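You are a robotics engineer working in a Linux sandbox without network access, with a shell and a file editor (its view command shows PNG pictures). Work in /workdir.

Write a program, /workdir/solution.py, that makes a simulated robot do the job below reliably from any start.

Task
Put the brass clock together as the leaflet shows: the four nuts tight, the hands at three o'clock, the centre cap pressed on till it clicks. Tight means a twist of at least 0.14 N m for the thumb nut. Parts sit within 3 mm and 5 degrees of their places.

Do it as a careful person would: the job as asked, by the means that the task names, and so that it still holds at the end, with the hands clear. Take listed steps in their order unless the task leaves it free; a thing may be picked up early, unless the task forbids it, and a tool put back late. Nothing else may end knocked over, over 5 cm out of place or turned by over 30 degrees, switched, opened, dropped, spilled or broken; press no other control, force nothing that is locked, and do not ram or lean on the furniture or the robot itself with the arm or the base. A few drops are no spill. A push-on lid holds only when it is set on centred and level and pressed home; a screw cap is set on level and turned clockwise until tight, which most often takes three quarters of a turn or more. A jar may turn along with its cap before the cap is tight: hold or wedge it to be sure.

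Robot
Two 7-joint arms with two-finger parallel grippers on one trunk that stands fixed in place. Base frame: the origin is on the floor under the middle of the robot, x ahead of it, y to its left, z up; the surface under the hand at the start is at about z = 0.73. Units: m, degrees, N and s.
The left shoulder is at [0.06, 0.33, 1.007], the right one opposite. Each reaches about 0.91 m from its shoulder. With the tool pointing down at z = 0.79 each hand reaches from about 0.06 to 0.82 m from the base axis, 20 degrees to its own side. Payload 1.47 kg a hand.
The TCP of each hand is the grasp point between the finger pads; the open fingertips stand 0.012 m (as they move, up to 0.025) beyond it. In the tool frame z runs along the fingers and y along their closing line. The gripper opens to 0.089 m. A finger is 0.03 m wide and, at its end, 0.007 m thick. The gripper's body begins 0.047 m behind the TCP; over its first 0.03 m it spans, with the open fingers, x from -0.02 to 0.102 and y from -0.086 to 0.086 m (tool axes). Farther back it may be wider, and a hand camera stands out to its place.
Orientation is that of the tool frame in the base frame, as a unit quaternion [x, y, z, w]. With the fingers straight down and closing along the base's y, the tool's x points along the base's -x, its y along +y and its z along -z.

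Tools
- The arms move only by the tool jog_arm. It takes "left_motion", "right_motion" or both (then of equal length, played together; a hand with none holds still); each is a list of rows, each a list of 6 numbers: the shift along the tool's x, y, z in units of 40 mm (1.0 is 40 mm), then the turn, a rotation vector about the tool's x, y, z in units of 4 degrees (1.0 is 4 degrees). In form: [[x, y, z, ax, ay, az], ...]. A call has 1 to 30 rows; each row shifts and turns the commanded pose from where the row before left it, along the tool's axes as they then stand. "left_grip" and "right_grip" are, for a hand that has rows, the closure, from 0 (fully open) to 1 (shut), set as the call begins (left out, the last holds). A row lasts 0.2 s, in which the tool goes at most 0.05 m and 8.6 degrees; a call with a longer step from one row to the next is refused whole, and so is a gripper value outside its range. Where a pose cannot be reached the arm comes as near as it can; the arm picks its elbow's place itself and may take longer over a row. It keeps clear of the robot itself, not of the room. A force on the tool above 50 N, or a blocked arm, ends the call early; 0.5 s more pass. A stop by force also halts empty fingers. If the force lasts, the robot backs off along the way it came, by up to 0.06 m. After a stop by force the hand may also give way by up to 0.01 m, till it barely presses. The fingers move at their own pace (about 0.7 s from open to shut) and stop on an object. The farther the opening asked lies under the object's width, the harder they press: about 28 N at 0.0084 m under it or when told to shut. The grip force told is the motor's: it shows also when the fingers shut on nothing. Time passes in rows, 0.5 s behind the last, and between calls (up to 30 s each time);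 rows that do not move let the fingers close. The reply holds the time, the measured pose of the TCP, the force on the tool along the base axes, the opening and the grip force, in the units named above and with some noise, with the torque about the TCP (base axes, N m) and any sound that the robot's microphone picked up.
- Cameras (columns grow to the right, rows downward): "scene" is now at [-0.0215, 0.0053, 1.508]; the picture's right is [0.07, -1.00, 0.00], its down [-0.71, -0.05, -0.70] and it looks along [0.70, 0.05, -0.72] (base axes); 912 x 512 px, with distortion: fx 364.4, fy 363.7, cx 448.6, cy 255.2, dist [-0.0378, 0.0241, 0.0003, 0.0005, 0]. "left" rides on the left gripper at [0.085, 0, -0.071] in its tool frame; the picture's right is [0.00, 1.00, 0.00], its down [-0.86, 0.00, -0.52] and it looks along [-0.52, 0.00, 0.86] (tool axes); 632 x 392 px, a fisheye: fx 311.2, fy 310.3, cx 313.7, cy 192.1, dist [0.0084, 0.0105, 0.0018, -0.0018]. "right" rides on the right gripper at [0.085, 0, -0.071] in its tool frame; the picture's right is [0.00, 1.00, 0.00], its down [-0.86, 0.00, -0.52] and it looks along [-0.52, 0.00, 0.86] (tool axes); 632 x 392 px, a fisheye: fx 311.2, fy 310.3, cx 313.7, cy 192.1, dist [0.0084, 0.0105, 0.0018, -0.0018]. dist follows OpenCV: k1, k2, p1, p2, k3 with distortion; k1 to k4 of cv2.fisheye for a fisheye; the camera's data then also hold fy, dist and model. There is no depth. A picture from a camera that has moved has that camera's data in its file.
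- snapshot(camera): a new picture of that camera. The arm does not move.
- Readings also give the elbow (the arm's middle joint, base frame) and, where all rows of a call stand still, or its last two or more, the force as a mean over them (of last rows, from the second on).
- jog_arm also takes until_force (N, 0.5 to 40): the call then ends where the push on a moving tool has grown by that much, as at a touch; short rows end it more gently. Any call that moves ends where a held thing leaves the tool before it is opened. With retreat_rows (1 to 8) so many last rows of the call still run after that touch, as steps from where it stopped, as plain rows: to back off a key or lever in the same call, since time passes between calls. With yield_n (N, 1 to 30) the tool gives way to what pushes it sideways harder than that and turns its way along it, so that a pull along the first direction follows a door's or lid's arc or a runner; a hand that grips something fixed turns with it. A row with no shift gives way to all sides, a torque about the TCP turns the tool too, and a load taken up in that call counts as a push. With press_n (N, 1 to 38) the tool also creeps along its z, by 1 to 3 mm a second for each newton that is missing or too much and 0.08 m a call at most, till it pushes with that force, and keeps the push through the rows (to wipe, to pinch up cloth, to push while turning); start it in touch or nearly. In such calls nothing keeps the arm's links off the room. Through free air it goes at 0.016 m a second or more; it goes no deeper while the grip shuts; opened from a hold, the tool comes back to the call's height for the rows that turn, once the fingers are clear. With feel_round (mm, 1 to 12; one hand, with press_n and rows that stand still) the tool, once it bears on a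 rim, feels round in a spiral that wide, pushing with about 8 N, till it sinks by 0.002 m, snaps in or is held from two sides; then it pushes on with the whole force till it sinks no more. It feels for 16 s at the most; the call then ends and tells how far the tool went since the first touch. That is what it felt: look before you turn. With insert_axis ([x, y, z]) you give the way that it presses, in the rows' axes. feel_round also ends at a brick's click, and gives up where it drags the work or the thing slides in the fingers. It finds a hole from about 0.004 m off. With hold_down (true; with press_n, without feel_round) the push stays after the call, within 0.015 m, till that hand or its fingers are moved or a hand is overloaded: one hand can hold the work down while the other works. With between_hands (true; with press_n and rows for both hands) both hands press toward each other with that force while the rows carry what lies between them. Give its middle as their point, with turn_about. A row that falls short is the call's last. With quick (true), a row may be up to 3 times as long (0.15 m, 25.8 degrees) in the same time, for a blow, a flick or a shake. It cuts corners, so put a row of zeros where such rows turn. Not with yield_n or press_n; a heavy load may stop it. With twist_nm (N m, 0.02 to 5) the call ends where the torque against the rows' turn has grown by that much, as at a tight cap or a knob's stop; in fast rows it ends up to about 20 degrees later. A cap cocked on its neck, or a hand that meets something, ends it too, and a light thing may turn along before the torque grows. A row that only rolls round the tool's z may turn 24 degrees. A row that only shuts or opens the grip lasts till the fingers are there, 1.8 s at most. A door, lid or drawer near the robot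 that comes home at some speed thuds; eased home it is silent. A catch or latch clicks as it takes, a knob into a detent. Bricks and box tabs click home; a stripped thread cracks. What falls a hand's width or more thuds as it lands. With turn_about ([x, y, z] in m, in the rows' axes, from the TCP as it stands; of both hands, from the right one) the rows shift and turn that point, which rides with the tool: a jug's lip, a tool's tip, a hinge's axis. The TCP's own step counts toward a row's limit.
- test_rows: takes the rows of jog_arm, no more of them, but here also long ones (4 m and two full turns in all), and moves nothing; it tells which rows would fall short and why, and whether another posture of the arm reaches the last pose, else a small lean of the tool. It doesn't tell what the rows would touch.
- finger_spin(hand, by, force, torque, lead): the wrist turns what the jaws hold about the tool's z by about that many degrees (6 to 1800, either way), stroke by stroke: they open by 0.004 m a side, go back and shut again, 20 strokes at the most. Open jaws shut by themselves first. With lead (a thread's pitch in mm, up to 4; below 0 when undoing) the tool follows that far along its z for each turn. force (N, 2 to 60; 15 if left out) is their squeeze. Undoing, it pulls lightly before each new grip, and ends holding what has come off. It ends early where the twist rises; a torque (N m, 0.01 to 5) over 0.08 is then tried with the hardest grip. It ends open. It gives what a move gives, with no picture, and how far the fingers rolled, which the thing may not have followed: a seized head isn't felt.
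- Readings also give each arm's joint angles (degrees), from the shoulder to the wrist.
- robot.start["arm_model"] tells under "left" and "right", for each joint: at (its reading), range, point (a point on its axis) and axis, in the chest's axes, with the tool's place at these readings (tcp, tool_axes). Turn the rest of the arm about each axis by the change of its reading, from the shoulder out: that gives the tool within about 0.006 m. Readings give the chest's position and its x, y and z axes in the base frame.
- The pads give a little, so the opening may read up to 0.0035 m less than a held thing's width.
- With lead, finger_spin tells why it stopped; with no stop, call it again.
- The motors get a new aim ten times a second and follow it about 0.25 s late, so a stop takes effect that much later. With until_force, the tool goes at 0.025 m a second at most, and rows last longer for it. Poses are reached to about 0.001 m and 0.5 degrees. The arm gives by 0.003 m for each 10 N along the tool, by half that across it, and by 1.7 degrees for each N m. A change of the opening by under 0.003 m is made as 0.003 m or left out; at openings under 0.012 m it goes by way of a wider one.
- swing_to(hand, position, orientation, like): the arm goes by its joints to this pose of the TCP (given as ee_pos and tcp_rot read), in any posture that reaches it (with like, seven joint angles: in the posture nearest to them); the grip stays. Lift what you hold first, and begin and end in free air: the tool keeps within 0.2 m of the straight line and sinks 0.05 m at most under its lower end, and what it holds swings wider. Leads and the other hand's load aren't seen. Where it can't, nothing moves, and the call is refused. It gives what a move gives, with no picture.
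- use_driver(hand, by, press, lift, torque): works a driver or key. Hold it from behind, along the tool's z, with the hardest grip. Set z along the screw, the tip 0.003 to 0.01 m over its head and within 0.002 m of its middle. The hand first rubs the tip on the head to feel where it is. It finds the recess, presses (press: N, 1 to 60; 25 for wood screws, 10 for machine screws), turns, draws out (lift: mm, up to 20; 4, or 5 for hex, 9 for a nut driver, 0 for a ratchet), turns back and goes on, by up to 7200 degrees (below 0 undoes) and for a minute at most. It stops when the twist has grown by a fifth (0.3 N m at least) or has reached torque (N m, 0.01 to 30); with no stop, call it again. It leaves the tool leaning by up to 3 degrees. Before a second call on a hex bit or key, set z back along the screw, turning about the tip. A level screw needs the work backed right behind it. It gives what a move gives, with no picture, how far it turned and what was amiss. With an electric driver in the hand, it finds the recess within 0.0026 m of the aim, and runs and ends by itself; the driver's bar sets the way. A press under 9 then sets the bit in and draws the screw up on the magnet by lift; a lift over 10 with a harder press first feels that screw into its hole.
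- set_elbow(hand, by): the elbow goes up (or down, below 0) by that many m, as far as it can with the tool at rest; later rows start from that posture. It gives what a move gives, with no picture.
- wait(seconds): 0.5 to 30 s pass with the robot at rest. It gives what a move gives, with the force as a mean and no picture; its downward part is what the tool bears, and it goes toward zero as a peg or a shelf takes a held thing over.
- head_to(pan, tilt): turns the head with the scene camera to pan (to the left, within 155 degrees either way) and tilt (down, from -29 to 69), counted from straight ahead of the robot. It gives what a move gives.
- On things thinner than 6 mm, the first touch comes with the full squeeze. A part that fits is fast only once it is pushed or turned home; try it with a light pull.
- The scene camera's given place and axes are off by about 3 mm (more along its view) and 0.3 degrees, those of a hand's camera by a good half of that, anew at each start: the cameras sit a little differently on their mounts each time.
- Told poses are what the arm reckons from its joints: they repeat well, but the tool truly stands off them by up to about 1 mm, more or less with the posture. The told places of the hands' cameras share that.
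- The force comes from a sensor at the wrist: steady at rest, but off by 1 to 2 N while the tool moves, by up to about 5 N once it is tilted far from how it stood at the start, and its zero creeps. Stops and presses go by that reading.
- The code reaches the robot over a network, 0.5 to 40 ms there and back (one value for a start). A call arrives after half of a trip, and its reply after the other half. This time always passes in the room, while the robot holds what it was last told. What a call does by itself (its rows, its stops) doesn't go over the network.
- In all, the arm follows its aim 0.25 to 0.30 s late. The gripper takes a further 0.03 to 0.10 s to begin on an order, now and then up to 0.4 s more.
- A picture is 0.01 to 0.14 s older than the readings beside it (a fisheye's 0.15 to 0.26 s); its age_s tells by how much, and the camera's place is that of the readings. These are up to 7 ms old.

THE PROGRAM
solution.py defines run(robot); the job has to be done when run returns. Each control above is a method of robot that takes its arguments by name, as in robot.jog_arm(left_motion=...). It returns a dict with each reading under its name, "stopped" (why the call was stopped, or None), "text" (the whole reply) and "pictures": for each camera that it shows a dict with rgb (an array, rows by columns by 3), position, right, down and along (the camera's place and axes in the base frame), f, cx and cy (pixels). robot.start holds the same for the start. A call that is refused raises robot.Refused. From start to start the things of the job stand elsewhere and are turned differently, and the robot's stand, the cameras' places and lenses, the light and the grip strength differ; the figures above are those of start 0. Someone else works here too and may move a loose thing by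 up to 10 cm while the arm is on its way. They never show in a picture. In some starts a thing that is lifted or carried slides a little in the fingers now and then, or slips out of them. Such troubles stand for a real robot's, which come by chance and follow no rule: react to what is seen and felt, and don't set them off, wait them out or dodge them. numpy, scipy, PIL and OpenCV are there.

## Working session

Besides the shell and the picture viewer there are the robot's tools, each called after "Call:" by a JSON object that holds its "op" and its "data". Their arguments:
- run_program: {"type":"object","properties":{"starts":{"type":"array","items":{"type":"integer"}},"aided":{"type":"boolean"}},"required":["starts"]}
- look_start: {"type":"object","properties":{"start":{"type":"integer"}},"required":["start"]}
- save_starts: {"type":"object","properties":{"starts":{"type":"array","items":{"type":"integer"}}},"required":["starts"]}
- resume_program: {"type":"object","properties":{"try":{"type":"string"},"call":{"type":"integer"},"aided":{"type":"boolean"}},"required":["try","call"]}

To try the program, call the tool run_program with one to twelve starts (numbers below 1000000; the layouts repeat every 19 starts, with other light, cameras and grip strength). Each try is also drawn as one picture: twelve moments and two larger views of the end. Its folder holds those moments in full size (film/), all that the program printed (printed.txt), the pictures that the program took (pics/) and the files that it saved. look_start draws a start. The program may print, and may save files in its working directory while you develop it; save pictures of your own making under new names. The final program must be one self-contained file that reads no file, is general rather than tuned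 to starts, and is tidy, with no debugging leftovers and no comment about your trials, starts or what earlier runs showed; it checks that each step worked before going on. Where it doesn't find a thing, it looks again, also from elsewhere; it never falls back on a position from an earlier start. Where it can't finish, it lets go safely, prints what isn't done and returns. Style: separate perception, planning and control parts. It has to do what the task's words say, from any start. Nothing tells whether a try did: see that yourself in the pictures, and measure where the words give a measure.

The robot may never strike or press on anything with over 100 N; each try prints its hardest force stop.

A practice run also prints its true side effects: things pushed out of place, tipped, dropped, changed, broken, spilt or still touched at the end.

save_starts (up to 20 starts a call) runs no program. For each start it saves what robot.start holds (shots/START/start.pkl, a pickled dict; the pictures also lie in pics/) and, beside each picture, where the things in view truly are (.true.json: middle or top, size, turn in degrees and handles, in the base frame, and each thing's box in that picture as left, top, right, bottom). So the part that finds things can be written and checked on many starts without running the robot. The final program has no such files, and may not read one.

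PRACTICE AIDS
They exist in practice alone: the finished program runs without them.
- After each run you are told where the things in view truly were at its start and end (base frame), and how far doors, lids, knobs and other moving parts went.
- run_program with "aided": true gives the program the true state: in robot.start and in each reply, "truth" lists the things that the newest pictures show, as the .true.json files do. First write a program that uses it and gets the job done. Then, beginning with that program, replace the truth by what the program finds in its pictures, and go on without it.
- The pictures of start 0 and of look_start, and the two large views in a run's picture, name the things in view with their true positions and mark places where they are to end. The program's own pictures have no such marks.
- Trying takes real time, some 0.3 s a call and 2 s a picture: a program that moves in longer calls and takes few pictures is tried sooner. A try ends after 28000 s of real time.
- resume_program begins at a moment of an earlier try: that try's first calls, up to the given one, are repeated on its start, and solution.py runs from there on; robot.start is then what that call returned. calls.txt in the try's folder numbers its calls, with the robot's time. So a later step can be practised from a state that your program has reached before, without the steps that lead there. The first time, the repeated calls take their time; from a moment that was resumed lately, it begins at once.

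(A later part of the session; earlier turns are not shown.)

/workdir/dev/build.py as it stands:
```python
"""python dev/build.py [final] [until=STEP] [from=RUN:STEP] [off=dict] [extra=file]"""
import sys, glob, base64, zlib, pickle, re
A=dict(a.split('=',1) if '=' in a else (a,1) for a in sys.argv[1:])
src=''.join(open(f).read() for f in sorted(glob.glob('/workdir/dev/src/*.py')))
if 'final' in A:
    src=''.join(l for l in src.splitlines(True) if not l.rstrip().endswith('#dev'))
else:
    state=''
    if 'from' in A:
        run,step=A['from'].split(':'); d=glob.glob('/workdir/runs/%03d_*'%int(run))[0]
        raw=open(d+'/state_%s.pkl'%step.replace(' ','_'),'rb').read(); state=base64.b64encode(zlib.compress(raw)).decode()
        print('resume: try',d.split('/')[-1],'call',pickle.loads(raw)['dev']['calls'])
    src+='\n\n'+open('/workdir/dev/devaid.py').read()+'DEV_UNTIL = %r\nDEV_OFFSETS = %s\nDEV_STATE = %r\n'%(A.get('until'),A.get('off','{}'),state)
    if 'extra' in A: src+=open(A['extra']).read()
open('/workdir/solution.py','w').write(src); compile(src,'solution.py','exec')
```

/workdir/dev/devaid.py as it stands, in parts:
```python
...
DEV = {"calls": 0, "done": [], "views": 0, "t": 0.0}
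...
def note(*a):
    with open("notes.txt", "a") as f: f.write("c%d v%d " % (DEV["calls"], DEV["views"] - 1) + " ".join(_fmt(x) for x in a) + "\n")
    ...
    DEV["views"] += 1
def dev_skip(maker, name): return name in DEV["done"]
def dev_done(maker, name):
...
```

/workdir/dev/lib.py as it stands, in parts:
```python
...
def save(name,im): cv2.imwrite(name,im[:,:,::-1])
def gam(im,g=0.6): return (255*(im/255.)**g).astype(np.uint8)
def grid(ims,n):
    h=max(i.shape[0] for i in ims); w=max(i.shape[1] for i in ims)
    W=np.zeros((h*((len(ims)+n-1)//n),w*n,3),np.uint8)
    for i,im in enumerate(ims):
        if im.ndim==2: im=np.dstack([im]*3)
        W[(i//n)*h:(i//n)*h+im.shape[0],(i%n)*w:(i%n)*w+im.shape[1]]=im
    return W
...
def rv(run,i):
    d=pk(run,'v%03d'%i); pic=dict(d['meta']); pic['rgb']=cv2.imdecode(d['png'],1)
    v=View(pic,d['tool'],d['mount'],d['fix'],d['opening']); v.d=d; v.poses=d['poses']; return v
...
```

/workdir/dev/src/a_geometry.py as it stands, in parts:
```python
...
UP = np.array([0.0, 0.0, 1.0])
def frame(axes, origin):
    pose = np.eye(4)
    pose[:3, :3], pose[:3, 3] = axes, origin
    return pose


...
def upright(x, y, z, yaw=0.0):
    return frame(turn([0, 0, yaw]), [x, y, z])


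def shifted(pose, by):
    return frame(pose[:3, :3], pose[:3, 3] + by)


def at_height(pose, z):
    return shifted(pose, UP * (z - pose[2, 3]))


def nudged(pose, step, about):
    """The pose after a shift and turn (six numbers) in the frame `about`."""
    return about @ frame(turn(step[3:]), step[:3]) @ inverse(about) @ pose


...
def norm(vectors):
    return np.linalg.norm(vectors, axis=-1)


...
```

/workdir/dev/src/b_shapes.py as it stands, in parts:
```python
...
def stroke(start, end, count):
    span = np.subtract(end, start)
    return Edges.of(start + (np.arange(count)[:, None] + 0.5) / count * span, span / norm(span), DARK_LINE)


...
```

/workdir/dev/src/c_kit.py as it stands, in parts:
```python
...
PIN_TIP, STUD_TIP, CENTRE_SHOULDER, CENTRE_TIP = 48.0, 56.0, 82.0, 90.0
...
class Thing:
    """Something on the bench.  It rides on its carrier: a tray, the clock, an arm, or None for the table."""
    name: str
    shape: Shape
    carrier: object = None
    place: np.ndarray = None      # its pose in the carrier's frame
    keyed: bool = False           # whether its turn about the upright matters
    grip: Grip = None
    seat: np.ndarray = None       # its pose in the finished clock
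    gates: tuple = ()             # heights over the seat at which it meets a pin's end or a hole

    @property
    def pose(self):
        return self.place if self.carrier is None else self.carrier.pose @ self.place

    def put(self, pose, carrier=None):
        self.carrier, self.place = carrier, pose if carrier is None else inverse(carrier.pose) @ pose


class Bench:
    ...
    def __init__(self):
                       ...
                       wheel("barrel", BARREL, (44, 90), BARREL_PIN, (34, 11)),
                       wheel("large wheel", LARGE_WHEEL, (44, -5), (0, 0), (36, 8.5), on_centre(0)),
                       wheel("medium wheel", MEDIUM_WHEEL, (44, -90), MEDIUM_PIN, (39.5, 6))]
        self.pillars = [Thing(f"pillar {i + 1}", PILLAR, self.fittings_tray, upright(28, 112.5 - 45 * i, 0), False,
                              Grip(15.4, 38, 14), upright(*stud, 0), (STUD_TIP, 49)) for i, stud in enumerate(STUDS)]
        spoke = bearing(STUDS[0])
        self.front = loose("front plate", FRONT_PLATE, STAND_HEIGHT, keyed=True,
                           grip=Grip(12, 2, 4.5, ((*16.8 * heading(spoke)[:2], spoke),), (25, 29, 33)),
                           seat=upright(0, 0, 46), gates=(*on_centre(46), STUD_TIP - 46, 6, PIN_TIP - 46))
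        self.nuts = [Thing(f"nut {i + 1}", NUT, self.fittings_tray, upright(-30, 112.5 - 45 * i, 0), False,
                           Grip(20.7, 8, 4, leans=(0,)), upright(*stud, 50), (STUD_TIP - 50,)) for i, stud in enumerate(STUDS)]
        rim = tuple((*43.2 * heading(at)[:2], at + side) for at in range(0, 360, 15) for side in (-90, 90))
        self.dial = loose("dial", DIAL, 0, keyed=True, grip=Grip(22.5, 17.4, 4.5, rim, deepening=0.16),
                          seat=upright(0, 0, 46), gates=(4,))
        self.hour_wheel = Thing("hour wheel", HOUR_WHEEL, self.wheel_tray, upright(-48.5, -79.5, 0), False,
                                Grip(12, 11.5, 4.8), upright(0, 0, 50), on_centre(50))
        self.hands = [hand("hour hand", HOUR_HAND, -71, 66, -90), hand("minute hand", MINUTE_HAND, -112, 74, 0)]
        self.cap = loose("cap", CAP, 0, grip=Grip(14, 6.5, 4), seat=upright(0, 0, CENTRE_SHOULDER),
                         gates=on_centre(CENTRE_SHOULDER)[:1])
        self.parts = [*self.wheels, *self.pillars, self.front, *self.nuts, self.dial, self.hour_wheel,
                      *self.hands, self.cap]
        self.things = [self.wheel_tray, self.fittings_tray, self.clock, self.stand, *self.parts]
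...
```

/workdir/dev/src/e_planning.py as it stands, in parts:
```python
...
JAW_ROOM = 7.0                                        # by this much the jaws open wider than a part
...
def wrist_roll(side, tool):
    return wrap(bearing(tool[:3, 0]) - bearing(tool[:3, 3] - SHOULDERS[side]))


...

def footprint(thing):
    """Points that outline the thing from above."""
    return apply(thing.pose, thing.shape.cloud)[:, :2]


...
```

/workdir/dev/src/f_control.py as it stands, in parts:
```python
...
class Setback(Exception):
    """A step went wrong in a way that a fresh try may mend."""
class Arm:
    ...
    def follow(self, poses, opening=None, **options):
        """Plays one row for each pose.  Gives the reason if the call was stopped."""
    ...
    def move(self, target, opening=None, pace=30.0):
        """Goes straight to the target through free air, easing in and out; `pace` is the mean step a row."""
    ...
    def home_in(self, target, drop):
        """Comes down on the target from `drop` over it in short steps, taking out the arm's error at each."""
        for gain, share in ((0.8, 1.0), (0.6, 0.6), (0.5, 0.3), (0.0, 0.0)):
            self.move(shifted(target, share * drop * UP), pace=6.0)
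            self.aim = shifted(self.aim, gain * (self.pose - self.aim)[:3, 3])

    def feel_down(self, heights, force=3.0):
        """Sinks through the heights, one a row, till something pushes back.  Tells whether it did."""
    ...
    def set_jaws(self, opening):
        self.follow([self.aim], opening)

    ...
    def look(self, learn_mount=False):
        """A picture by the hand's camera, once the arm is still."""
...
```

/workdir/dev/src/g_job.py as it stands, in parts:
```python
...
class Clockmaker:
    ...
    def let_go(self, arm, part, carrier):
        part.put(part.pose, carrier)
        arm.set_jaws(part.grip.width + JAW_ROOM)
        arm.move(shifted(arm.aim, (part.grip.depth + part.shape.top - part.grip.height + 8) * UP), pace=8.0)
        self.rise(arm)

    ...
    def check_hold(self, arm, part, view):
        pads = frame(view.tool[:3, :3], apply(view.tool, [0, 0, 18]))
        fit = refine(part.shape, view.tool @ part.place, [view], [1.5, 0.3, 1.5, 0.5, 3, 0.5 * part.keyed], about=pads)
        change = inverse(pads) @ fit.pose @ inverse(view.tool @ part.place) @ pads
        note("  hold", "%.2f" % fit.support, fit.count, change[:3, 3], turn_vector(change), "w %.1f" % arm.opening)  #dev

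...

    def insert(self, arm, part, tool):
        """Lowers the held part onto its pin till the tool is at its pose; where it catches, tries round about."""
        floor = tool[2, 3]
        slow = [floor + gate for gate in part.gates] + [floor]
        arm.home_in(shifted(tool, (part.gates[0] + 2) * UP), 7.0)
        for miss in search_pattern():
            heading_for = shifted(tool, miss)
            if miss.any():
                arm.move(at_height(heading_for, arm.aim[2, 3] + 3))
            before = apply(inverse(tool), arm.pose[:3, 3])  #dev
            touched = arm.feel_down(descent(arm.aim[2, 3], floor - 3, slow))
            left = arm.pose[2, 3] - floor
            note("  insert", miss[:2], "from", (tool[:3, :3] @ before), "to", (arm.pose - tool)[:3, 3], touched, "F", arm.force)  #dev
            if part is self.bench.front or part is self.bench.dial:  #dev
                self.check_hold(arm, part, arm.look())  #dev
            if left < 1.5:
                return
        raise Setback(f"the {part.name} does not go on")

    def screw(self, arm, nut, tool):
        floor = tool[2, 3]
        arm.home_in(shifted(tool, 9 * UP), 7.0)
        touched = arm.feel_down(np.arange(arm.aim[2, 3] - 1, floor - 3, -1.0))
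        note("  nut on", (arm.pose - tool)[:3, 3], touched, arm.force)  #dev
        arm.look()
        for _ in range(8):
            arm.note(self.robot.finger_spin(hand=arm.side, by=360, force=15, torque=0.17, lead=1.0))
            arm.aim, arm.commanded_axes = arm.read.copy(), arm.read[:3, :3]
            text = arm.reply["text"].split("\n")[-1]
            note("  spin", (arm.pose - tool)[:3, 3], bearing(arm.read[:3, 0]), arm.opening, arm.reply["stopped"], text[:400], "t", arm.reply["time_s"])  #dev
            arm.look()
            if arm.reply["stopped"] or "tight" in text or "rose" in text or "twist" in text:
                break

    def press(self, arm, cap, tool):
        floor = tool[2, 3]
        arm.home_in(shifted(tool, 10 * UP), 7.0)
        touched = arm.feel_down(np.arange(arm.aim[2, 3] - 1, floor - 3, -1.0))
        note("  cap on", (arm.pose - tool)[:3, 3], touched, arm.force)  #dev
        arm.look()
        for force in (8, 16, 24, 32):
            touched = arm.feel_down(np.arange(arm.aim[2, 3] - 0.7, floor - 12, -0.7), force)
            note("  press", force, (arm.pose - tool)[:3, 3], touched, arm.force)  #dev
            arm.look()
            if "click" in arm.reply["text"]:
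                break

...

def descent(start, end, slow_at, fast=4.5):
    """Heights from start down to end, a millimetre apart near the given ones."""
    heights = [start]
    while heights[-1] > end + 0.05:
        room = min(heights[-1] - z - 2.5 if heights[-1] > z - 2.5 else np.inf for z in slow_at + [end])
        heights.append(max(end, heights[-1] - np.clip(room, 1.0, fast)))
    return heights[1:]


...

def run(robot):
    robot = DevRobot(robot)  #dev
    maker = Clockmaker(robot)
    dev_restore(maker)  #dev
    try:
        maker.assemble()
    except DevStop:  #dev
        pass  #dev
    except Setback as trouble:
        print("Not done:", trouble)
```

```bash
cd /workdir; ls runs; for d in runs/01[345]*; do ls -l --time-style=full-iso $d | awk '{print $7,$9}' | sort | tail -4 | tr '\n' ' '; echo; done; cat runs/013*/notes.txt runs/013*/printed.txt; python - <<'E'
import pickle,glob,numpy as np
np.set_printoptions(suppress=True,linewidth=200,precision=1)
o=pickle.load(open(glob.glob('/workdir/runs/013*/out.pkl')[0],'rb'))
for k,v in o.items():
    if k=='roll': continue
    v=np.array(v)
    if 'sweep' in k:
        a=int(k[-1]); print(k,'cmd',v[:,a],'\n   got',v[:,3+a],'\n other',v[:,4-a])
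    else: print(k,'ex',v[:,3]-v[:,0],'ey',v[:,4]-v[:,1],'ez',v[:,5]-v[:,2])
E
```

```text
002_start3
003_start9
004_start3
005_start3
006_start0
007_start9
008_start0
009_start0
010_start0
011_start0
012_start0
013_start0
013_start3
013_start9
17:15:57.326118935 log.txt 17:15:57.326118935 notes.txt 17:15:57.328693169 out.pkl 17:16:05.560693516 film 
17:15:52.228692954 log.txt 17:15:52.228692954 notes.txt 17:15:52.230818640 out.pkl 17:16:01.296693337 film 
17:15:54.000693029 log.txt 17:15:54.000693029 notes.txt 17:15:54.002025357 out.pkl 17:16:02.524693388 film 
c54 v-1 right ["right joints allow a turn about the tool's z of: [180.0, -200.0]"]
c55 v-1 roll 170 2.20 [0.90 0.10 0.00] [-0.18 -0.19 0.12] [40.8, 35.6, -13.3, 77.6, 8.5, 67.6, 166.7] None
c56 v-1 roll -170 3.70 [1.30 -0.40 0.20] [-0.09 -0.13 -0.04] [1.3, 43.4, 45.5, 76.3, -30.9, 72.6, -152.4] None
c57 v-1 roll 170 3.60 [0.80 0.40 -0.50] [-0.03 -0.25 0.12] [42.0, 35.8, -14.9, 77.7, 9.5, 67.6, 166.2] None
c58 v-1 roll 0 2.10 [1.00 0.20 -0.20] [-0.25 0.05 -0.38] [19.9, 36.1, 16.5, 77.4, -10.7, 67.9, 6.9] None
c112 v-1 left ["left joints allow a turn about the tool's z of: [200.0, -180.0]"]
c113 v-1 roll 170 2.20 [0.00 -0.60 0.40] [0.13 0.22 0.55] [-0.8, 41.7, 41.8, 77.0, -27.6, 71.8, -148.1] None
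c114 v-1 roll -170 3.60 [0.00 -0.40 0.70] [-0.03 -0.11 -0.09] [39.5, 35.5, -17.0, 78.3, 10.6, 67.7, 171.6] None
c115 v-1 roll 170 3.60 [-0.10 -0.60 0.60] [0.01 0.11 0.33] [-1.2, 41.9, 42.6, 77.0, -28.4, 71.9, -147.5] None
c116 v-1 roll 0 2.30 [0.20 -0.90 0.30] [-0.23 0.04 -0.08] [18.7, 35.1, 12.1, 78.3, -7.3, 67.4, 11.6] None
c54 v-1 right ["right joints allow a turn about the tool's z of: [180.0, -200.0]"]
c55 v-1 roll 170 2.50 [0.40 -0.40 -0.50] [-0.04 0.11 0.12] [40.9, 35.8, -13.5, 77.3, 8.5, 68.0, 166.8] None
c56 v-1 roll -170 3.60 [1.00 0.00 0.40] [-0.13 0.09 -0.15] [1.1, 43.8, 46.0, 75.9, -31.2, 73.1, -152.2] None
c57 v-1 roll 170 3.60 [0.80 -0.30 -0.50] [-0.22 -0.08 0.23] [41.6, 35.9, -14.6, 77.4, 9.4, 67.8, 166.3] None
c58 v-1 roll 0 2.10 [0.60 0.10 0.10] [-0.22 -0.06 -0.27] [21.4, 35.8, 14.3, 77.4, -9.2, 67.9, 6.3] None
c112 v-1 left ["left joints allow a turn about the tool's z of: [200.0, -180.0]"]
c113 v-1 roll 170 2.30 [0.10 -0.50 0.40] [-0.13 -0.22 -0.02] [-1.5, 41.7, 42.9, 77.5, -28.7, 71.6, -147.0] None
c114 v-1 roll -170 3.60 [-0.10 -0.50 0.00] [-0.14 -0.08 -0.09] [39.8, 35.4, -17.4, 78.5, 10.7, 67.5, 171.6] None
c115 v-1 roll 170 3.70 [-0.70 -0.70 0.10] [-0.01 -0.11 0.33] [-1.1, 41.4, 42.1, 77.6, -27.9, 71.4, -147.6] None
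c116 v-1 roll 0 2.10 [-0.20 -0.40 -0.10] [0.07 -0.25 -0.19] [17.9, 35.4, 13.5, 77.9, -8.5, 67.9, 12.4] None
c54 v-1 right ["right joints allow a turn about the tool's z of: [180.0, -200.0]"]
c55 v-1 roll 170 2.10 [1.30 -0.80 0.30] [-0.03 -0.25 0.23] [41.3, 35.7, -14.2, 77.6, 8.9, 67.7, 166.5] None
c56 v-1 roll -170 3.80 [1.30 -0.70 0.20] [0.02 -0.11 -0.17] [1.4, 43.4, 45.3, 76.3, -30.8, 72.6, -152.4] None
c57 v-1 roll 170 3.50 [1.00 -0.10 0.30] [-0.18 -0.19 0.12] [42.0, 35.7, -15.0, 77.6, 9.6, 67.6, 166.1] None
c58 v-1 roll 0 2.10 [1.10 -0.10 0.80] [-0.14 0.08 -0.27] [19.9, 36.0, 16.4, 77.3, -10.6, 68.1, 7.0] None
c112 v-1 left ["left joints allow a turn about the tool's z of: [200.0, -180.0]"]
c113 v-1 roll 170 2.10 [-1.00 -1.20 0.50] [-0.12 -0.10 0.33] [1.8, 39.9, 37.5, 77.8, -24.6, 70.5, -149.3] None
c114 v-1 roll -170 3.60 [-0.60 -0.30 0.00] [0.08 -0.14 -0.20] [42.7, 36.0, -21.5, 78.5, 13.5, 67.9, 170.1] None
c115 v-1 roll 170 3.50 [-0.10 -0.30 0.00] [-0.12 -0.10 0.21] [1.9, 39.8, 37.2, 77.7, -24.4, 70.4, -149.4] None
c116 v-1 roll 0 2.20 [-0.60 -0.50 0.10] [-0.04 -0.23 -0.19] [22.1, 34.7, 7.4, 78.3, -4.5, 67.4, 10.1] None
rightsweep0 cmd [ 0.5  1.   1.5  2.   1.5  1.   0.5  0.  -0.5 -1.  -1.5 -2.  -1.   0. ] 
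   got [ 0.4  1.2  1.3  2.5  1.2  1.2  1.2  0.4  0.4 -0.7 -0.7 -1.5 -0.6  0.4] 
 other [-0.3 -0.2 -0.2 -0.   0.  -0.1  0.  -0.3 -0.3 -0.1 -0.2 -0.1 -0.4 -0.3]
rightsweep1 cmd [ 0.5  1.   1.5  2.   1.5  1.   0.5  0.  -0.5 -1.  -1.5 -2.  -1.   0. ] 
   got [-0.2  0.9  0.8  2.   0.6  0.8  0.5 -0.2 -0.2 -1.4 -1.2 -2.4 -1.  -0. ] 
 other [0.4 0.2 0.3 0.3 0.6 0.5 0.4 0.2 0.2 0.7 0.6 0.5 0.6 0.4]
righth3 w0 ex [0.5 0.9 0.8 0.9 1.1 0.8 0.8] ey [-0.   0.2  0.2 -0.3 -0.   0.6 -0.3] ez [-0.2  0.2  0.2  0.4  0.4  0.3 -0.1]
righth8 w0 ex [1.  1.1 1.1 1.1 0.5 0.8 0.9] ey [ 0.4  0.4  0.1  0.1 -0.  -0.1 -0.3] ez [-0.2 -0.1 -0.4 -0.2  0.1  0.  -0.4]
righth3 w1 ex [1.  0.6 1.2 0.6 0.8 0.9 0.8] ey [-0.7 -0.6 -0.7 -0.4 -0.2 -0.6 -0.3] ez [ 0.   0.6  0.2 -0.2  0.2  0.  -0.5]
leftsweep0 cmd [ 0.5  1.   1.5  2.   1.5  1.   0.5  0.  -0.5 -1.  -1.5 -2.  -1.   0. ] 
   got [ 0.1  1.4  1.4  2.   2.   1.   1.  -0.1 -0.8 -0.7 -2.  -1.8 -0.7  0.4] 
 other [ 0.1 -0.1 -0.1 -0.2 -0.2 -0.4 -0.4 -0.4 -0.3 -0.3 -0.3 -0.3 -0.4 -0.5]
leftsweep1 cmd [ 0.5  1.   1.5  2.   1.5  1.   0.5  0.  -0.5 -1.  -1.5 -2.  -1.   0. ] 
   got [ 0.7  0.6  1.8  1.6  1.6  0.3  0.5 -0.7 -0.5 -1.5 -1.4 -2.7 -1.7 -0.7] 
 other [0.2 0.2 0.2 0.1 0.1 0.2 0.2 0.1 0.2 0.  0.1 0.2 0.3 0.2]
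lefth3 w0 ex [ 0.1  0.2  0.1  0.1 -0.4 -0.5  0. ] ey [-0.7 -0.9 -0.3 -0.3 -0.7 -0.4 -1. ] ez [1.  0.3 0.  0.2 0.2 0.6 0.6]
lefth8 w0 ex [-0.7 -0.1 -0.1 -0.   0.  -0.2  0. ] ey [-0.8 -0.7 -1.  -0.9 -0.4 -0.4 -0.5] ez [0.5 0.2 0.8 0.  0.2 0.1 0.1]
lefth3 w1 ex [-0.2  0.  -0.5  0.2  0.  -0.3 -0.1] ey [-0.5  0.  -0.9 -0.9 -0.7 -0.7 -0.6] ez [0.3 0.4 0.  0.8 0.3 0.4 0.1]
```

```bash
cd /workdir; python - <<'E'
p='/workdir/dev/src/e_planning.py'; s=open(p).read()
s=s.replace('''def footprint(thing):''','''class SeatSearch:
    """Where a part's seat may lie, as weighted guesses (x, y, turn) about where it was seen."""
    SLACK = 0.2                   # how exactly the arm follows

    def __init__(self, arm_length):
        random = np.random.default_rng(0)
        spread = np.where(np.arange(1500) % 4 == 0, 1.0, 0.45)[:, None]
        self.guesses = random.normal(size=(1500, 3)) * spread * [1, 1, 0.5 * (arm_length > 0)]
        self.weights, self.arm_length = np.ones(1500), arm_length

    def chances(self, trials, play):
        """For each trial and guess, the chance that the part passes a gate with that much play."""
        misses = np.atleast_2d(trials)[:, None] - self.guesses
        miss = norm(misses[..., :2]) + 0.85 * self.arm_length * np.radians(np.abs(misses[..., 2]))
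        return 1 / (1 + np.exp(np.clip((miss - play) * 1.7 / self.SLACK, -30, 30)))

    def caught(self, trial, play, push):
        """Takes in that the part caught there, pushed aside with that force."""
        self.weights *= 1 - 0.9 * self.chances(trial, play)[0]
        if norm(push) > 1.0:
            toward = (self.guesses[:, :2] - trial[:2]) @ push / norm(push)
            self.weights *= np.where(toward > 0.4, 1.0, 0.15)

    def best_trial(self, play):
        trials = self.guesses[:300]
        return trials[np.argmax(self.chances(trials, play) @ self.weights)]


def descent(start, end, slow_at, fast=4.5):
    """Heights from start down to end, a millimetre apart near the given ones."""
    heights = [start]
    while heights[-1] > end + 0.05:
        room = min(heights[-1] - z - 2.5 if heights[-1] > z - 2.5 else np.inf for z in slow_at + [end])
        heights.append(max(end, heights[-1] - np.clip(room, 1.0, fast)))
    return heights[1:]


def footprint(thing):''')
open(p,'w').write(s)

p='/workdir/dev/src/f_control.py'; s=open(p).read()
s=s.replace('''        for gain, share in ((0.8, 1.0), (0.6, 0.6), (0.5, 0.3), (0.0, 0.0)):
            self.move(shifted(target, share * drop * UP), pace=6.0)
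            self.aim = shifted(self.aim, gain * (self.pose - self.aim)[:3, 3])
''','''        for gain, share in ((0.8, 1.0), (0.7, 0.5), (0.5, 0.0)):
            self.move(shifted(target, share * drop * UP), pace=6.0)
            self.learn_bias(gain)

    def learn_bias(self, gain):
        self.aim = shifted(self.aim, gain * (self.pose - self.aim)[:3, 3])

    def roll(self, angle, sink=0.0, opening=None, **options):
        """Sets the jaws, then turns the tool about its own axis while it goes along it."""
        start, count = self.aim, int(abs(angle) / 23) + 1
        poses = [start @ upright(0, 0, share * sink, share * angle) for share in np.arange(1, count + 1) / count]
        return self.follow([start] * (3 if opening is not None else 0) + poses, opening, **options)

    def held_fast(self):
        """Tells by a light pull whether what the jaws hold is fast."""
        start = self.aim
        fast = self.follow([shifted(start, z * UP) for z in (1.0, 2.0, 3.0, 4.0)], until_force=2.5)
        self.aim = at_height(start, self.read[2, 3] if fast else start[2, 3] + 4)
        self.follow([start])
        return bool(fast)

    def spin_home(self, angle, torque, lead):
        """Turns a nut on, stroke by stroke.  Tells whether the twist rose to the torque."""
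        self.note(self.robot.finger_spin(hand=self.side, by=angle, torque=torque, lead=lead))
        self.aim, self.commanded_axes = self.read.copy(), self.read[:3, :3]
        return "torque" in (self.reply["stopped"] or "")
''')
open(p,'w').write(s)

p='/workdir/dev/src/g_job.py'; s=open(p).read()
a=s.index('    def insert(self'); b=s.index('    def press(self')
s=s[:a]+'''    def insert(self, arm, part, tool):
        """Lowers the held part onto its pin till the tool is at its pose; where it catches, tries round about."""
        floor, centre = tool[2, 3], upright(*(tool @ part.place)[:3, 3])
        slow = [floor + gate for gate in part.gates] + [floor]
        search, trial = SeatSearch(part.arm_length), np.zeros(3)
        arm.home_in(shifted(tool, (part.gates[0] + 2) * UP), 7.0)
        for _ in range(25):
            before = (arm.pose - tool)[:3, 3]  #dev
            touched = arm.feel_down(descent(arm.aim[2, 3], floor - 3, slow))
            left = arm.pose[2, 3] - floor
            push = arm.force[:2]
            note("  insert", trial, "from", before, "to", (arm.pose - tool)[:3, 3], touched, "F", arm.force)  #dev
            if part is self.bench.dial:  #dev
                self.check_hold(arm, part, arm.look())  #dev
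            if left < 1.5:
                return
            trial[:2] += (arm.pose - arm.aim)[:2, 3]
            search.caught(trial, part.play, push)
            if norm(push) < 1.0:
                arm.learn_bias(0.4)
            trial = search.best_trial(part.play).copy()
            arm.move(at_height(nudged(tool, [*trial[:2], 0, 0, 0, trial[2]], centre), arm.aim[2, 3] + 3))
        raise Setback(f"the {part.name} does not go on")

    def screw(self, arm, nut, tool):
        floor = tool[2, 3]
        arm.home_in(shifted(tool, 9 * UP), 7.0)
        touched = arm.feel_down(np.arange(arm.aim[2, 3] - 1, floor - 3, -1.0))
        note("  nut on", (arm.pose - tool)[:3, 3], touched, arm.force)  #dev
        stud = (tool @ nut.place)[:3, 3]
        angle = wrist_roll(arm.side, arm.aim) + 160
        stop = arm.roll(angle, 0.8 + angle / 360, twist_nm=0.1)
        note("  first", angle, stop, (arm.pose - tool)[:3, 3], arm.force)  #dev
        fast = arm.held_fast()
        note("  fast", fast, (arm.pose - tool)[:3, 3], arm.force)  #dev
        if not fast:
            raise Setback(f"the {nut.name} has not caught the thread")
        for _ in range(5):
            arm.roll(-320, opening=nut.grip.width + 8)
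            arm.learn_bias(0.5)
            arm.aim, was = frame(arm.aim[:3, :3], arm.aim[:3, 3]), arm.aim
            arm.follow([frame(was[:3, :3], [*stud[:2], was[2, 3]])])
            stop = arm.roll(320, 320 / 360, 0, twist_nm=0.1)
            note("  stroke", stop, (arm.pose - tool)[:3, 3], arm.force, arm.reply[arm.side + "_wrist_torque"], arm.opening, arm.reply["time_s"])  #dev
            if stop:
                break
        arm.look()  #dev
        arm.roll(-160, opening=nut.grip.width + 8)
        tight = arm.spin_home(1080, 0.2, 1.0)
        note("  spin", tight, (arm.pose - tool)[:3, 3], arm.reply["text"].split("\\n")[-3:], "t", arm.reply["time_s"])  #dev

'''+s[b:]
a=s.index('def descent('); b=s.index('def run(')
s=s[:a]+s[b:]
s=s.replace("        arm.set_jaws(part.grip.width + JAW_ROOM)\n","        if arm.opening < part.grip.width + 4:\n            arm.set_jaws(part.grip.width + JAW_ROOM)\n")
open(p,'w').write(s)

p='/workdir/dev/src/c_kit.py'; s=open(p).read()
s=s.replace('''    gates: tuple = ()             # heights over the seat at which it meets a pin's end or a hole
''','''    gates: tuple = ()             # heights over the seat at which it meets a pin's end or a hole
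    play: float = 0.5             # how far off its seat it still goes on
    arm_length: float = 0.0       # how far from its middle its holes or feet lie
''')
s=s.replace("STUD_TIP - 46, 6, PIN_TIP - 46))","STUD_TIP - 46, 6, PIN_TIP - 46),\n                           play=0.7, arm_length=85)")
s=s.replace("seat=upright(0, 0, 46), gates=(4,))","seat=upright(0, 0, 46), gates=(4,), arm_length=44)")
open(p,'w').write(s)
p='/workdir/dev/build.py'; s=open(p).read()
s=s.replace("""    if 'extra' in A""","""    src+='DEV_SKIP = %r\\n'%A.get('skip','').split(',')
    if 'extra' in A""")
open(p,'w').write(s)
p='/workdir/dev/devaid.py'; s=open(p).read()
s=s.replace('return name in DEV["done"]','return name in DEV["done"] or name in DEV_SKIP')
open(p,'w').write(s)
E
python dev/build.py "from=12:nut 1" "skip=nut 3,nut 4"
```

```text
resume: try 012_start0 call 510
```

Call:
{"op": "resume_program", "data": {"try": "012_start0", "call": 510, "aided": true}}

```text
start 0: the program ran to its end; ended at 917 s after 30 calls; force stops 0; side effects: skel nut1 is still touched; picture: runs/014_start0/film.png
truly, at the start (base frame, m): clock back plate middle [0.798, 0.038, 0.783], turned -108.0 degrees; spring barrel middle [0.72, 0.416, 0.767], turned -77.0 degrees; escape wheel middle [0.65, 0.308, 0.767], turned -77.0 degrees; clock anchor middle [0.63, 0.392, 0.767], turned -77.0 degrees; large clock wheel middle [0.741, 0.324, 0.767], turned -77.0 degrees; medium clock wheel middle [0.761, 0.241, 0.767], turned -77.0 degrees; hour wheel middle [0.668, 0.23, 0.752], turned -77.0 degrees; clock pillar middle [0.651, -0.107, 0.767], turned -95.0 degrees; clock pillar middle [0.647, -0.152, 0.767], turned -95.0 degrees; clock pillar middle [0.644, -0.196,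 0.767], turned -95.0 degrees; clock pillar middle [0.64, -0.241, 0.767], turned -95.0 degrees; hour hand middle [0.616, -0.288, 0.748], turned -95.0 degrees; minute hand middle [0.62, -0.33, 0.748], turned -95.0 degrees; clock front plate middle [0.798, -0.14, 0.752], turned -90.0 degrees; clock dial middle [0.824, -0.324, 0.739], turned -110.0 degrees; thumb nut middle [0.593, -0.102, 0.75], turned -95.0 degrees
truly, at the end (base frame, m): clock back plate middle [0.615, 0.02, 0.783], turned -91.0 degrees; spring barrel middle [0.576, 0.039, 0.769], turned -122.0 degrees; escape wheel middle [0.641, 0.01, 0.769], turned -85.0 degrees; clock anchor middle [0.65, 0.039, 0.769], turned -103.0 degrees; large clock wheel middle [0.607, 0.02, 0.769], turned -102.0 degrees; medium clock wheel middle [0.619, -0.01, 0.769], turned -116.0 degrees; hour wheel middle [0.668, 0.23, 0.752], turned -77.0 degrees; clock pillar middle [0.67, 0.078, 0.769], turned -85.0 degrees; clock pillar middle [0.668, -0.039, 0.769], turned -84.0 degrees; clock pillar middle [0.546, 0.079, 0.769], turned -69.0 degrees; clock pillar middle [0.544, -0.036, 0.769], turned -84.0 degrees; hour hand middle [0.616, -0.289, 0.748], turned -95.0 degrees; minute hand middle [0.619, -0.33, 0.748], turned -95.0 degrees; clock front plate middle [0.615, 0.021, 0.796], turned -91.0 degrees; clock dial middle [0.824, -0.324, 0.739], turned -110.0 degrees; thumb nut middle [0.67, 0.078, 0.801], turned 86.0 degrees
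Not done: the nut 2 has not caught the thread
```

```bash
cd /workdir; cat runs/014*/notes.txt runs/014*/printed.txt
```

```text
c516 v87 take nut 2 right yaw 26 lean 0 (589.39 -147.65 743.44 yaw -4.23) s0.95 n73 [0.87 -1.14 -0.05]
c524 v88   gripped w 21.8 off [0.09 -0.29 0.06] F [-0.30 -0.50 0.10]
c524 v88   both (589.38 -147.47 743.72 yaw -4.23) s0.82 n141 last (589.03 -147.16 743.72 yaw -4.23) s0.96 n68 in hand [-0.26 -0.31 20.90] plan [0.00 0.00 21.24]
c529 v89   hold 0.99 68 [-0.33 -0.00 0.24] [-0.06 -0.97 -0.00] w 21.8
c529 v89   clock (607.42 20.41 746.21 yaw -1.23) s0.57 n207 [0.11 0.38 0.21]
c533 v90   hold 0.97 68 [-0.53 0.02 0.49] [-0.06 -1.08 -0.00] w 21.8
c533 v90   clock both (607.56 20.42 745.85 yaw -1.10) s0.58 n367
c533 v90   clock (607.63 20.49 745.85 yaw -1.09) s0.62 n160 [0.21 0.08 -0.15]
c537 v90   nut on [0.19 -0.00 7.79] True [-0.50 -0.40 0.00]
c538 v90   first 163.21 None [-0.21 0.20 6.39] [-0.80 0.40 -0.60]
c540 v90   fast False [-0.21 0.20 5.79] [-0.20 -0.10 -0.40]
Not done: the nut 2 has not caught the thread
```

```bash
cd /workdir; python - <<'E'
p='/workdir/dev/src/g_job.py'; s=open(p).read()
a=s.index('        angle = wrist_roll(arm.side, arm.aim) + 160'); b=s.index('        for _ in range(5):\n            arm.roll(-320')
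s=s[:a]+'''        arm.roll(wrist_roll(arm.side, arm.aim) - 160)
        note("  back", (arm.pose - tool)[:3, 3], arm.force)  #dev
        for _ in range(4):
            stop = arm.roll(80, twist_nm=0.1, press_n=4)
            arm.aim = at_height(arm.aim, arm.read[2, 3])
            note("  first", stop, (arm.pose - tool)[:3, 3], arm.force, arm.reply[arm.side + "_wrist_torque"], arm.reply["time_s"])  #dev
        fast = arm.held_fast()
        note("  fast", fast, (arm.pose - tool)[:3, 3], arm.force)  #dev
        arm.look()  #dev
'''+s[b:]
open(p,'w').write(s)
E
python dev/build.py "from=12:nut 1" "skip=nut 3,nut 4"
```

```text
resume: try 012_start0 call 510
```

Call:
{"op": "resume_program", "data": {"try": "012_start0", "call": 510, "aided": true}}

```text
start 0: the program ran to its end; ended at 1076 s after 108 calls; force stops 0; side effects: skel hour wheel is still touched; picture: runs/015_start0/film.png
truly, at the start (base frame, m): clock back plate middle [0.798, 0.038, 0.783], turned -108.0 degrees; spring barrel middle [0.72, 0.416, 0.767], turned -77.0 degrees; escape wheel middle [0.65, 0.308, 0.767], turned -77.0 degrees; clock anchor middle [0.63, 0.392, 0.767], turned -77.0 degrees; large clock wheel middle [0.741, 0.324, 0.767], turned -77.0 degrees; medium clock wheel middle [0.761, 0.241, 0.767], turned -77.0 degrees; hour wheel middle [0.668, 0.23, 0.752], turned -77.0 degrees; clock pillar middle [0.651, -0.107, 0.767], turned -95.0 degrees; clock pillar middle [0.647, -0.152, 0.767], turned -95.0 degrees; clock pillar middle [0.644, -0.196, 0.767], turned -95.0 degrees; clock pillar middle [0.64, -0.241, 0.767], turned -95.0 degrees; hour hand middle [0.616, -0.288, 0.748], turned -95.0 degrees; minute hand middle [0.62, -0.33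, 0.748], turned -95.0 degrees; clock front plate middle [0.798, -0.14, 0.752], turned -90.0 degrees; clock dial middle [0.824, -0.324, 0.739], turned -110.0 degrees; thumb nut middle [0.593, -0.102, 0.75], turned -95.0 degrees
truly, at the end (base frame, m): clock back plate middle [0.615, 0.02, 0.783], turned -91.0 degrees; spring barrel middle [0.576, 0.039, 0.769], turned -122.0 degrees; escape wheel middle [0.641, 0.01, 0.769], turned -85.0 degrees; clock anchor middle [0.65, 0.039, 0.769], turned -104.0 degrees; large clock wheel middle [0.607, 0.02, 0.769], turned -102.0 degrees; medium clock wheel middle [0.619, -0.01, 0.769], turned -116.0 degrees; hour wheel middle [0.579, -0.008, 0.86], turned -22.0 degrees; clock pillar middle [0.67, 0.078, 0.769], turned -85.0 degrees; clock pillar middle [0.668, -0.039, 0.769], turned -84.0 degrees; clock pillar middle [0.546, 0.08, 0.769], turned -69.0 degrees; clock pillar middle [0.544, -0.036, 0.769], turned -84.0 degrees; hour hand middle [0.616, -0.289, 0.748], turned -95.0 degrees; minute hand middle [0.619, -0.33, 0.748], turned -95.0 degrees; clock front plate middle [0.615, 0.021, 0.796], turned -91.0 degrees; clock dial middle [0.607, 0.021, 0.8], turned -91.0 degrees; thumb nut middle [0.67, 0.077, 0.801], turned 86.0 degrees
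Not done: the clock is not where it was
```

```bash
cd /workdir; cat runs/015*/notes.txt runs/015*/printed.txt
```

```text
c516 v87 take nut 2 right yaw 26 lean 0 (589.46 -147.68 743.45 yaw -4.23) s0.95 n73 [0.94 -1.17 -0.04]
c524 v88   gripped w 21.8 off [-0.22 0.22 0.26] F [-0.10 -0.20 0.00]
c524 v88   both (589.59 -147.48 744.35 yaw -4.23) s0.95 n142 last (589.42 -147.40 744.35 yaw -4.23) s0.94 n69 in hand [0.25 -0.39 20.08] plan [0.00 0.00 21.24]
c529 v89   hold 0.97 69 [-0.71 0.07 0.71] [-0.06 -0.75 -0.00] w 21.8
c529 v89   clock (607.32 20.31 746.15 yaw -1.17) s0.58 n206 [0.02 0.28 0.15]
c533 v90   hold 0.96 69 [-0.69 0.07 0.74] [-0.09 -0.74 -0.00] w 21.8
c533 v90   clock both (607.73 20.42 745.76 yaw -1.12) s0.58 n372
c533 v90   clock (607.79 20.50 745.76 yaw -1.09) s0.63 n163 [0.47 0.19 -0.24]
c537 v90   nut on [-0.48 0.05 5.42] True [-0.50 -0.60 -0.20]
c538 v90   back [0.02 0.55 5.82] [0.50 -0.10 -0.20]
c539 v90   first None [-0.38 -0.05 5.62] [-2.40 -1.60 3.50] [0.07, -0.01, 0.03] 916.40
c540 v90   first None [-0.78 0.05 5.42] [-4.00 -1.70 3.90] [0.05, 0.05, 0.03] 917.70
c541 v90   first None [-0.78 0.95 5.32] [-3.80 -0.50 2.80] [0.11, 0.01, 0.03] 919.10
c542 v90   first None [-0.28 0.95 5.12] [-1.80 0.10 3.90] [0.03, 0.03, 0.03] 920.40
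c544 v90   fast True [-0.28 0.95 5.12] [0.10 2.00 -0.20]
c549 v91   stroke None [-0.28 0.95 4.32] [-0.90 -1.80 0.70] [0.09, -0.03, -0.01] 21.50 933.20
c552 v91   stroke None [-0.18 1.05 2.82] [-0.60 0.90 1.80] [0.08, -0.02, 0.0] 21.50 943.90
c555 v91   stroke None [-0.38 0.55 1.62] [-5.10 -2.10 1.80] [-0.03, 0.02, 0.03] 21.80 953.90
c558 v91   stroke None [-0.08 0.95 0.02] [-0.70 1.10 1.20] [0.11, 0.0, -0.01] 21.10 963.90
c561 v91   stroke None [0.22 0.95 -1.48] [0.10 1.50 0.00] [0.1, -0.03, 0.03] 21.50 973.50
c565 v92   spin True [-0.38 0.75 -3.58] ['fingers rolled: 248.0', 'strokes: 4', 'stopped: the twist at the wrist rose to the torque asked for'] t 1002.80
c569 v93   clock (608.04 20.33 746.05 yaw -1.07) s0.58 n138 [0.25 -0.17 0.05]
c569 v93   seated 0.91 (0.04 0.04 0.17 yaw 0.00 tilt 0.1)
c569 v93 == done nut 2 t=1006
c572 v94 take dial right yaw 25 lean 12 (824.27 -324.62 728.68 yaw -20.05) s0.97 n372 [-2.17 -0.72 -0.44]
c580 v95   gripped w 20.4 off [0.20 -0.44 0.25] F [-0.30 -0.60 -0.20]
c580 v95   both (824.17 -324.66 728.53 yaw -19.98) s0.70 n652 last (824.07 -324.70 728.53 yaw -19.84) s0.38 n280 in hand [-0.32 43.74 21.42] plan [-0.00 43.20 21.81]
c585 v96   hold 0.46 280 [-0.74 -0.26 0.52] [-0.46 0.20 -0.42] w 20.4
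c585 v96   clock (607.95 19.79 745.83 yaw -1.20 tilt 0.1) s0.68 n144 [-0.10 -0.54 -0.17]
c589 v97   hold 0.50 282 [-0.76 -0.34 0.52] [-0.42 0.24 -0.38] w 20.4
c589 v97   clock both (607.88 20.16 745.65 yaw -1.10 tilt 0.2) s0.60 n285
c589 v97   clock (607.84 20.22 745.65 yaw -1.11 tilt 0.4) s0.61 n142 [-0.11 0.43 -0.35]
c593 v97   insert [0.00 0.00 0.00] from [-0.26 -0.45 6.02] to [0.54 -0.55 -1.18] True F [1.10 -1.00 -1.00]
c595 v98   hold 0.46 280 [-0.77 -0.10 0.55] [-0.42 -0.31 -0.43] w 20.4
c600 v99   clock (607.80 20.20 745.96 yaw -1.12 tilt 0.7) s0.75 n142 [-0.03 -0.02 -0.04]
c600 v99   seated 0.81 (-0.46 0.90 -0.77 yaw -0.14 tilt 1.3)
c600 v99 == done dial t=1048
c605 v100 take hour wheel left yaw -2 lean 0 (668.20 229.05 744.00 yaw 13.13) s0.87 n108 [0.06 -1.11 0.02]
c613 v101   gripped w 11.8 off [-0.12 0.28 0.50] F [-0.30 0.10 0.40]
c613 v101   both (668.18 228.90 743.52 yaw 13.13) s0.89 n149 last (668.24 228.90 743.52 yaw 13.13) s0.95 n41 in hand [0.29 -0.11 20.58] plan [0.00 -0.00 20.60]
c618 v102   hold 0.93 41 [0.23 0.04 -0.25] [0.01 -0.05 0.00] w 11.8
c618 v102   clock (607.75 19.99 746.18 yaw -1.20 tilt 1.1) s0.44 n122 [-0.05 -0.21 0.18]
Not done: the clock is not where it was
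```

```bash
cd /workdir; cat > /tmp/a.py <<'E'
exec(open('/workdir/dev/lib.py').read())
ims=[]
for i in (90,92,95,98,99,102):
    v=rv(15,i); ims.append(gam(v.rgb,0.8))
save('pics/a.png',grid(ims,3))
print([t for t in v.d['truth'] if 'dial' in t['name'] or 'front' in t['name'] or 'nut' in t['name']])
E
python /tmp/a.py | cut -c1-900
```

```text
[{'name': 'minute hand', 'centre': [0.619, -0.33, 0.748], 'size': [0.014, 0.057, 0.008], 'yaw': -95.0, 'tilt': 0, 'foot_top_z': [0.744, 0.752]}, {'name': 'clock front plate', 'centre': [0.615, 0.021, 0.796], 'size': [0.138, 0.161, 0.008], 'yaw': -91.0, 'tilt': 0, 'foot_top_z': [0.792, 0.8]}, {'name': 'clock dial', 'centre': [0.607, 0.021, 0.8], 'size': [0.108, 0.108, 0.018], 'yaw': -91.0, 'tilt': 0, 'foot_top_z': [0.79, 0.809]}, {'name': 'thumb nut', 'centre': [0.67, 0.077, 0.801], 'size': [0.022, 0.022, 0.013], 'yaw': 86.0, 'tilt': 0, 'foot_top_z': [0.795, 0.808]}]
```

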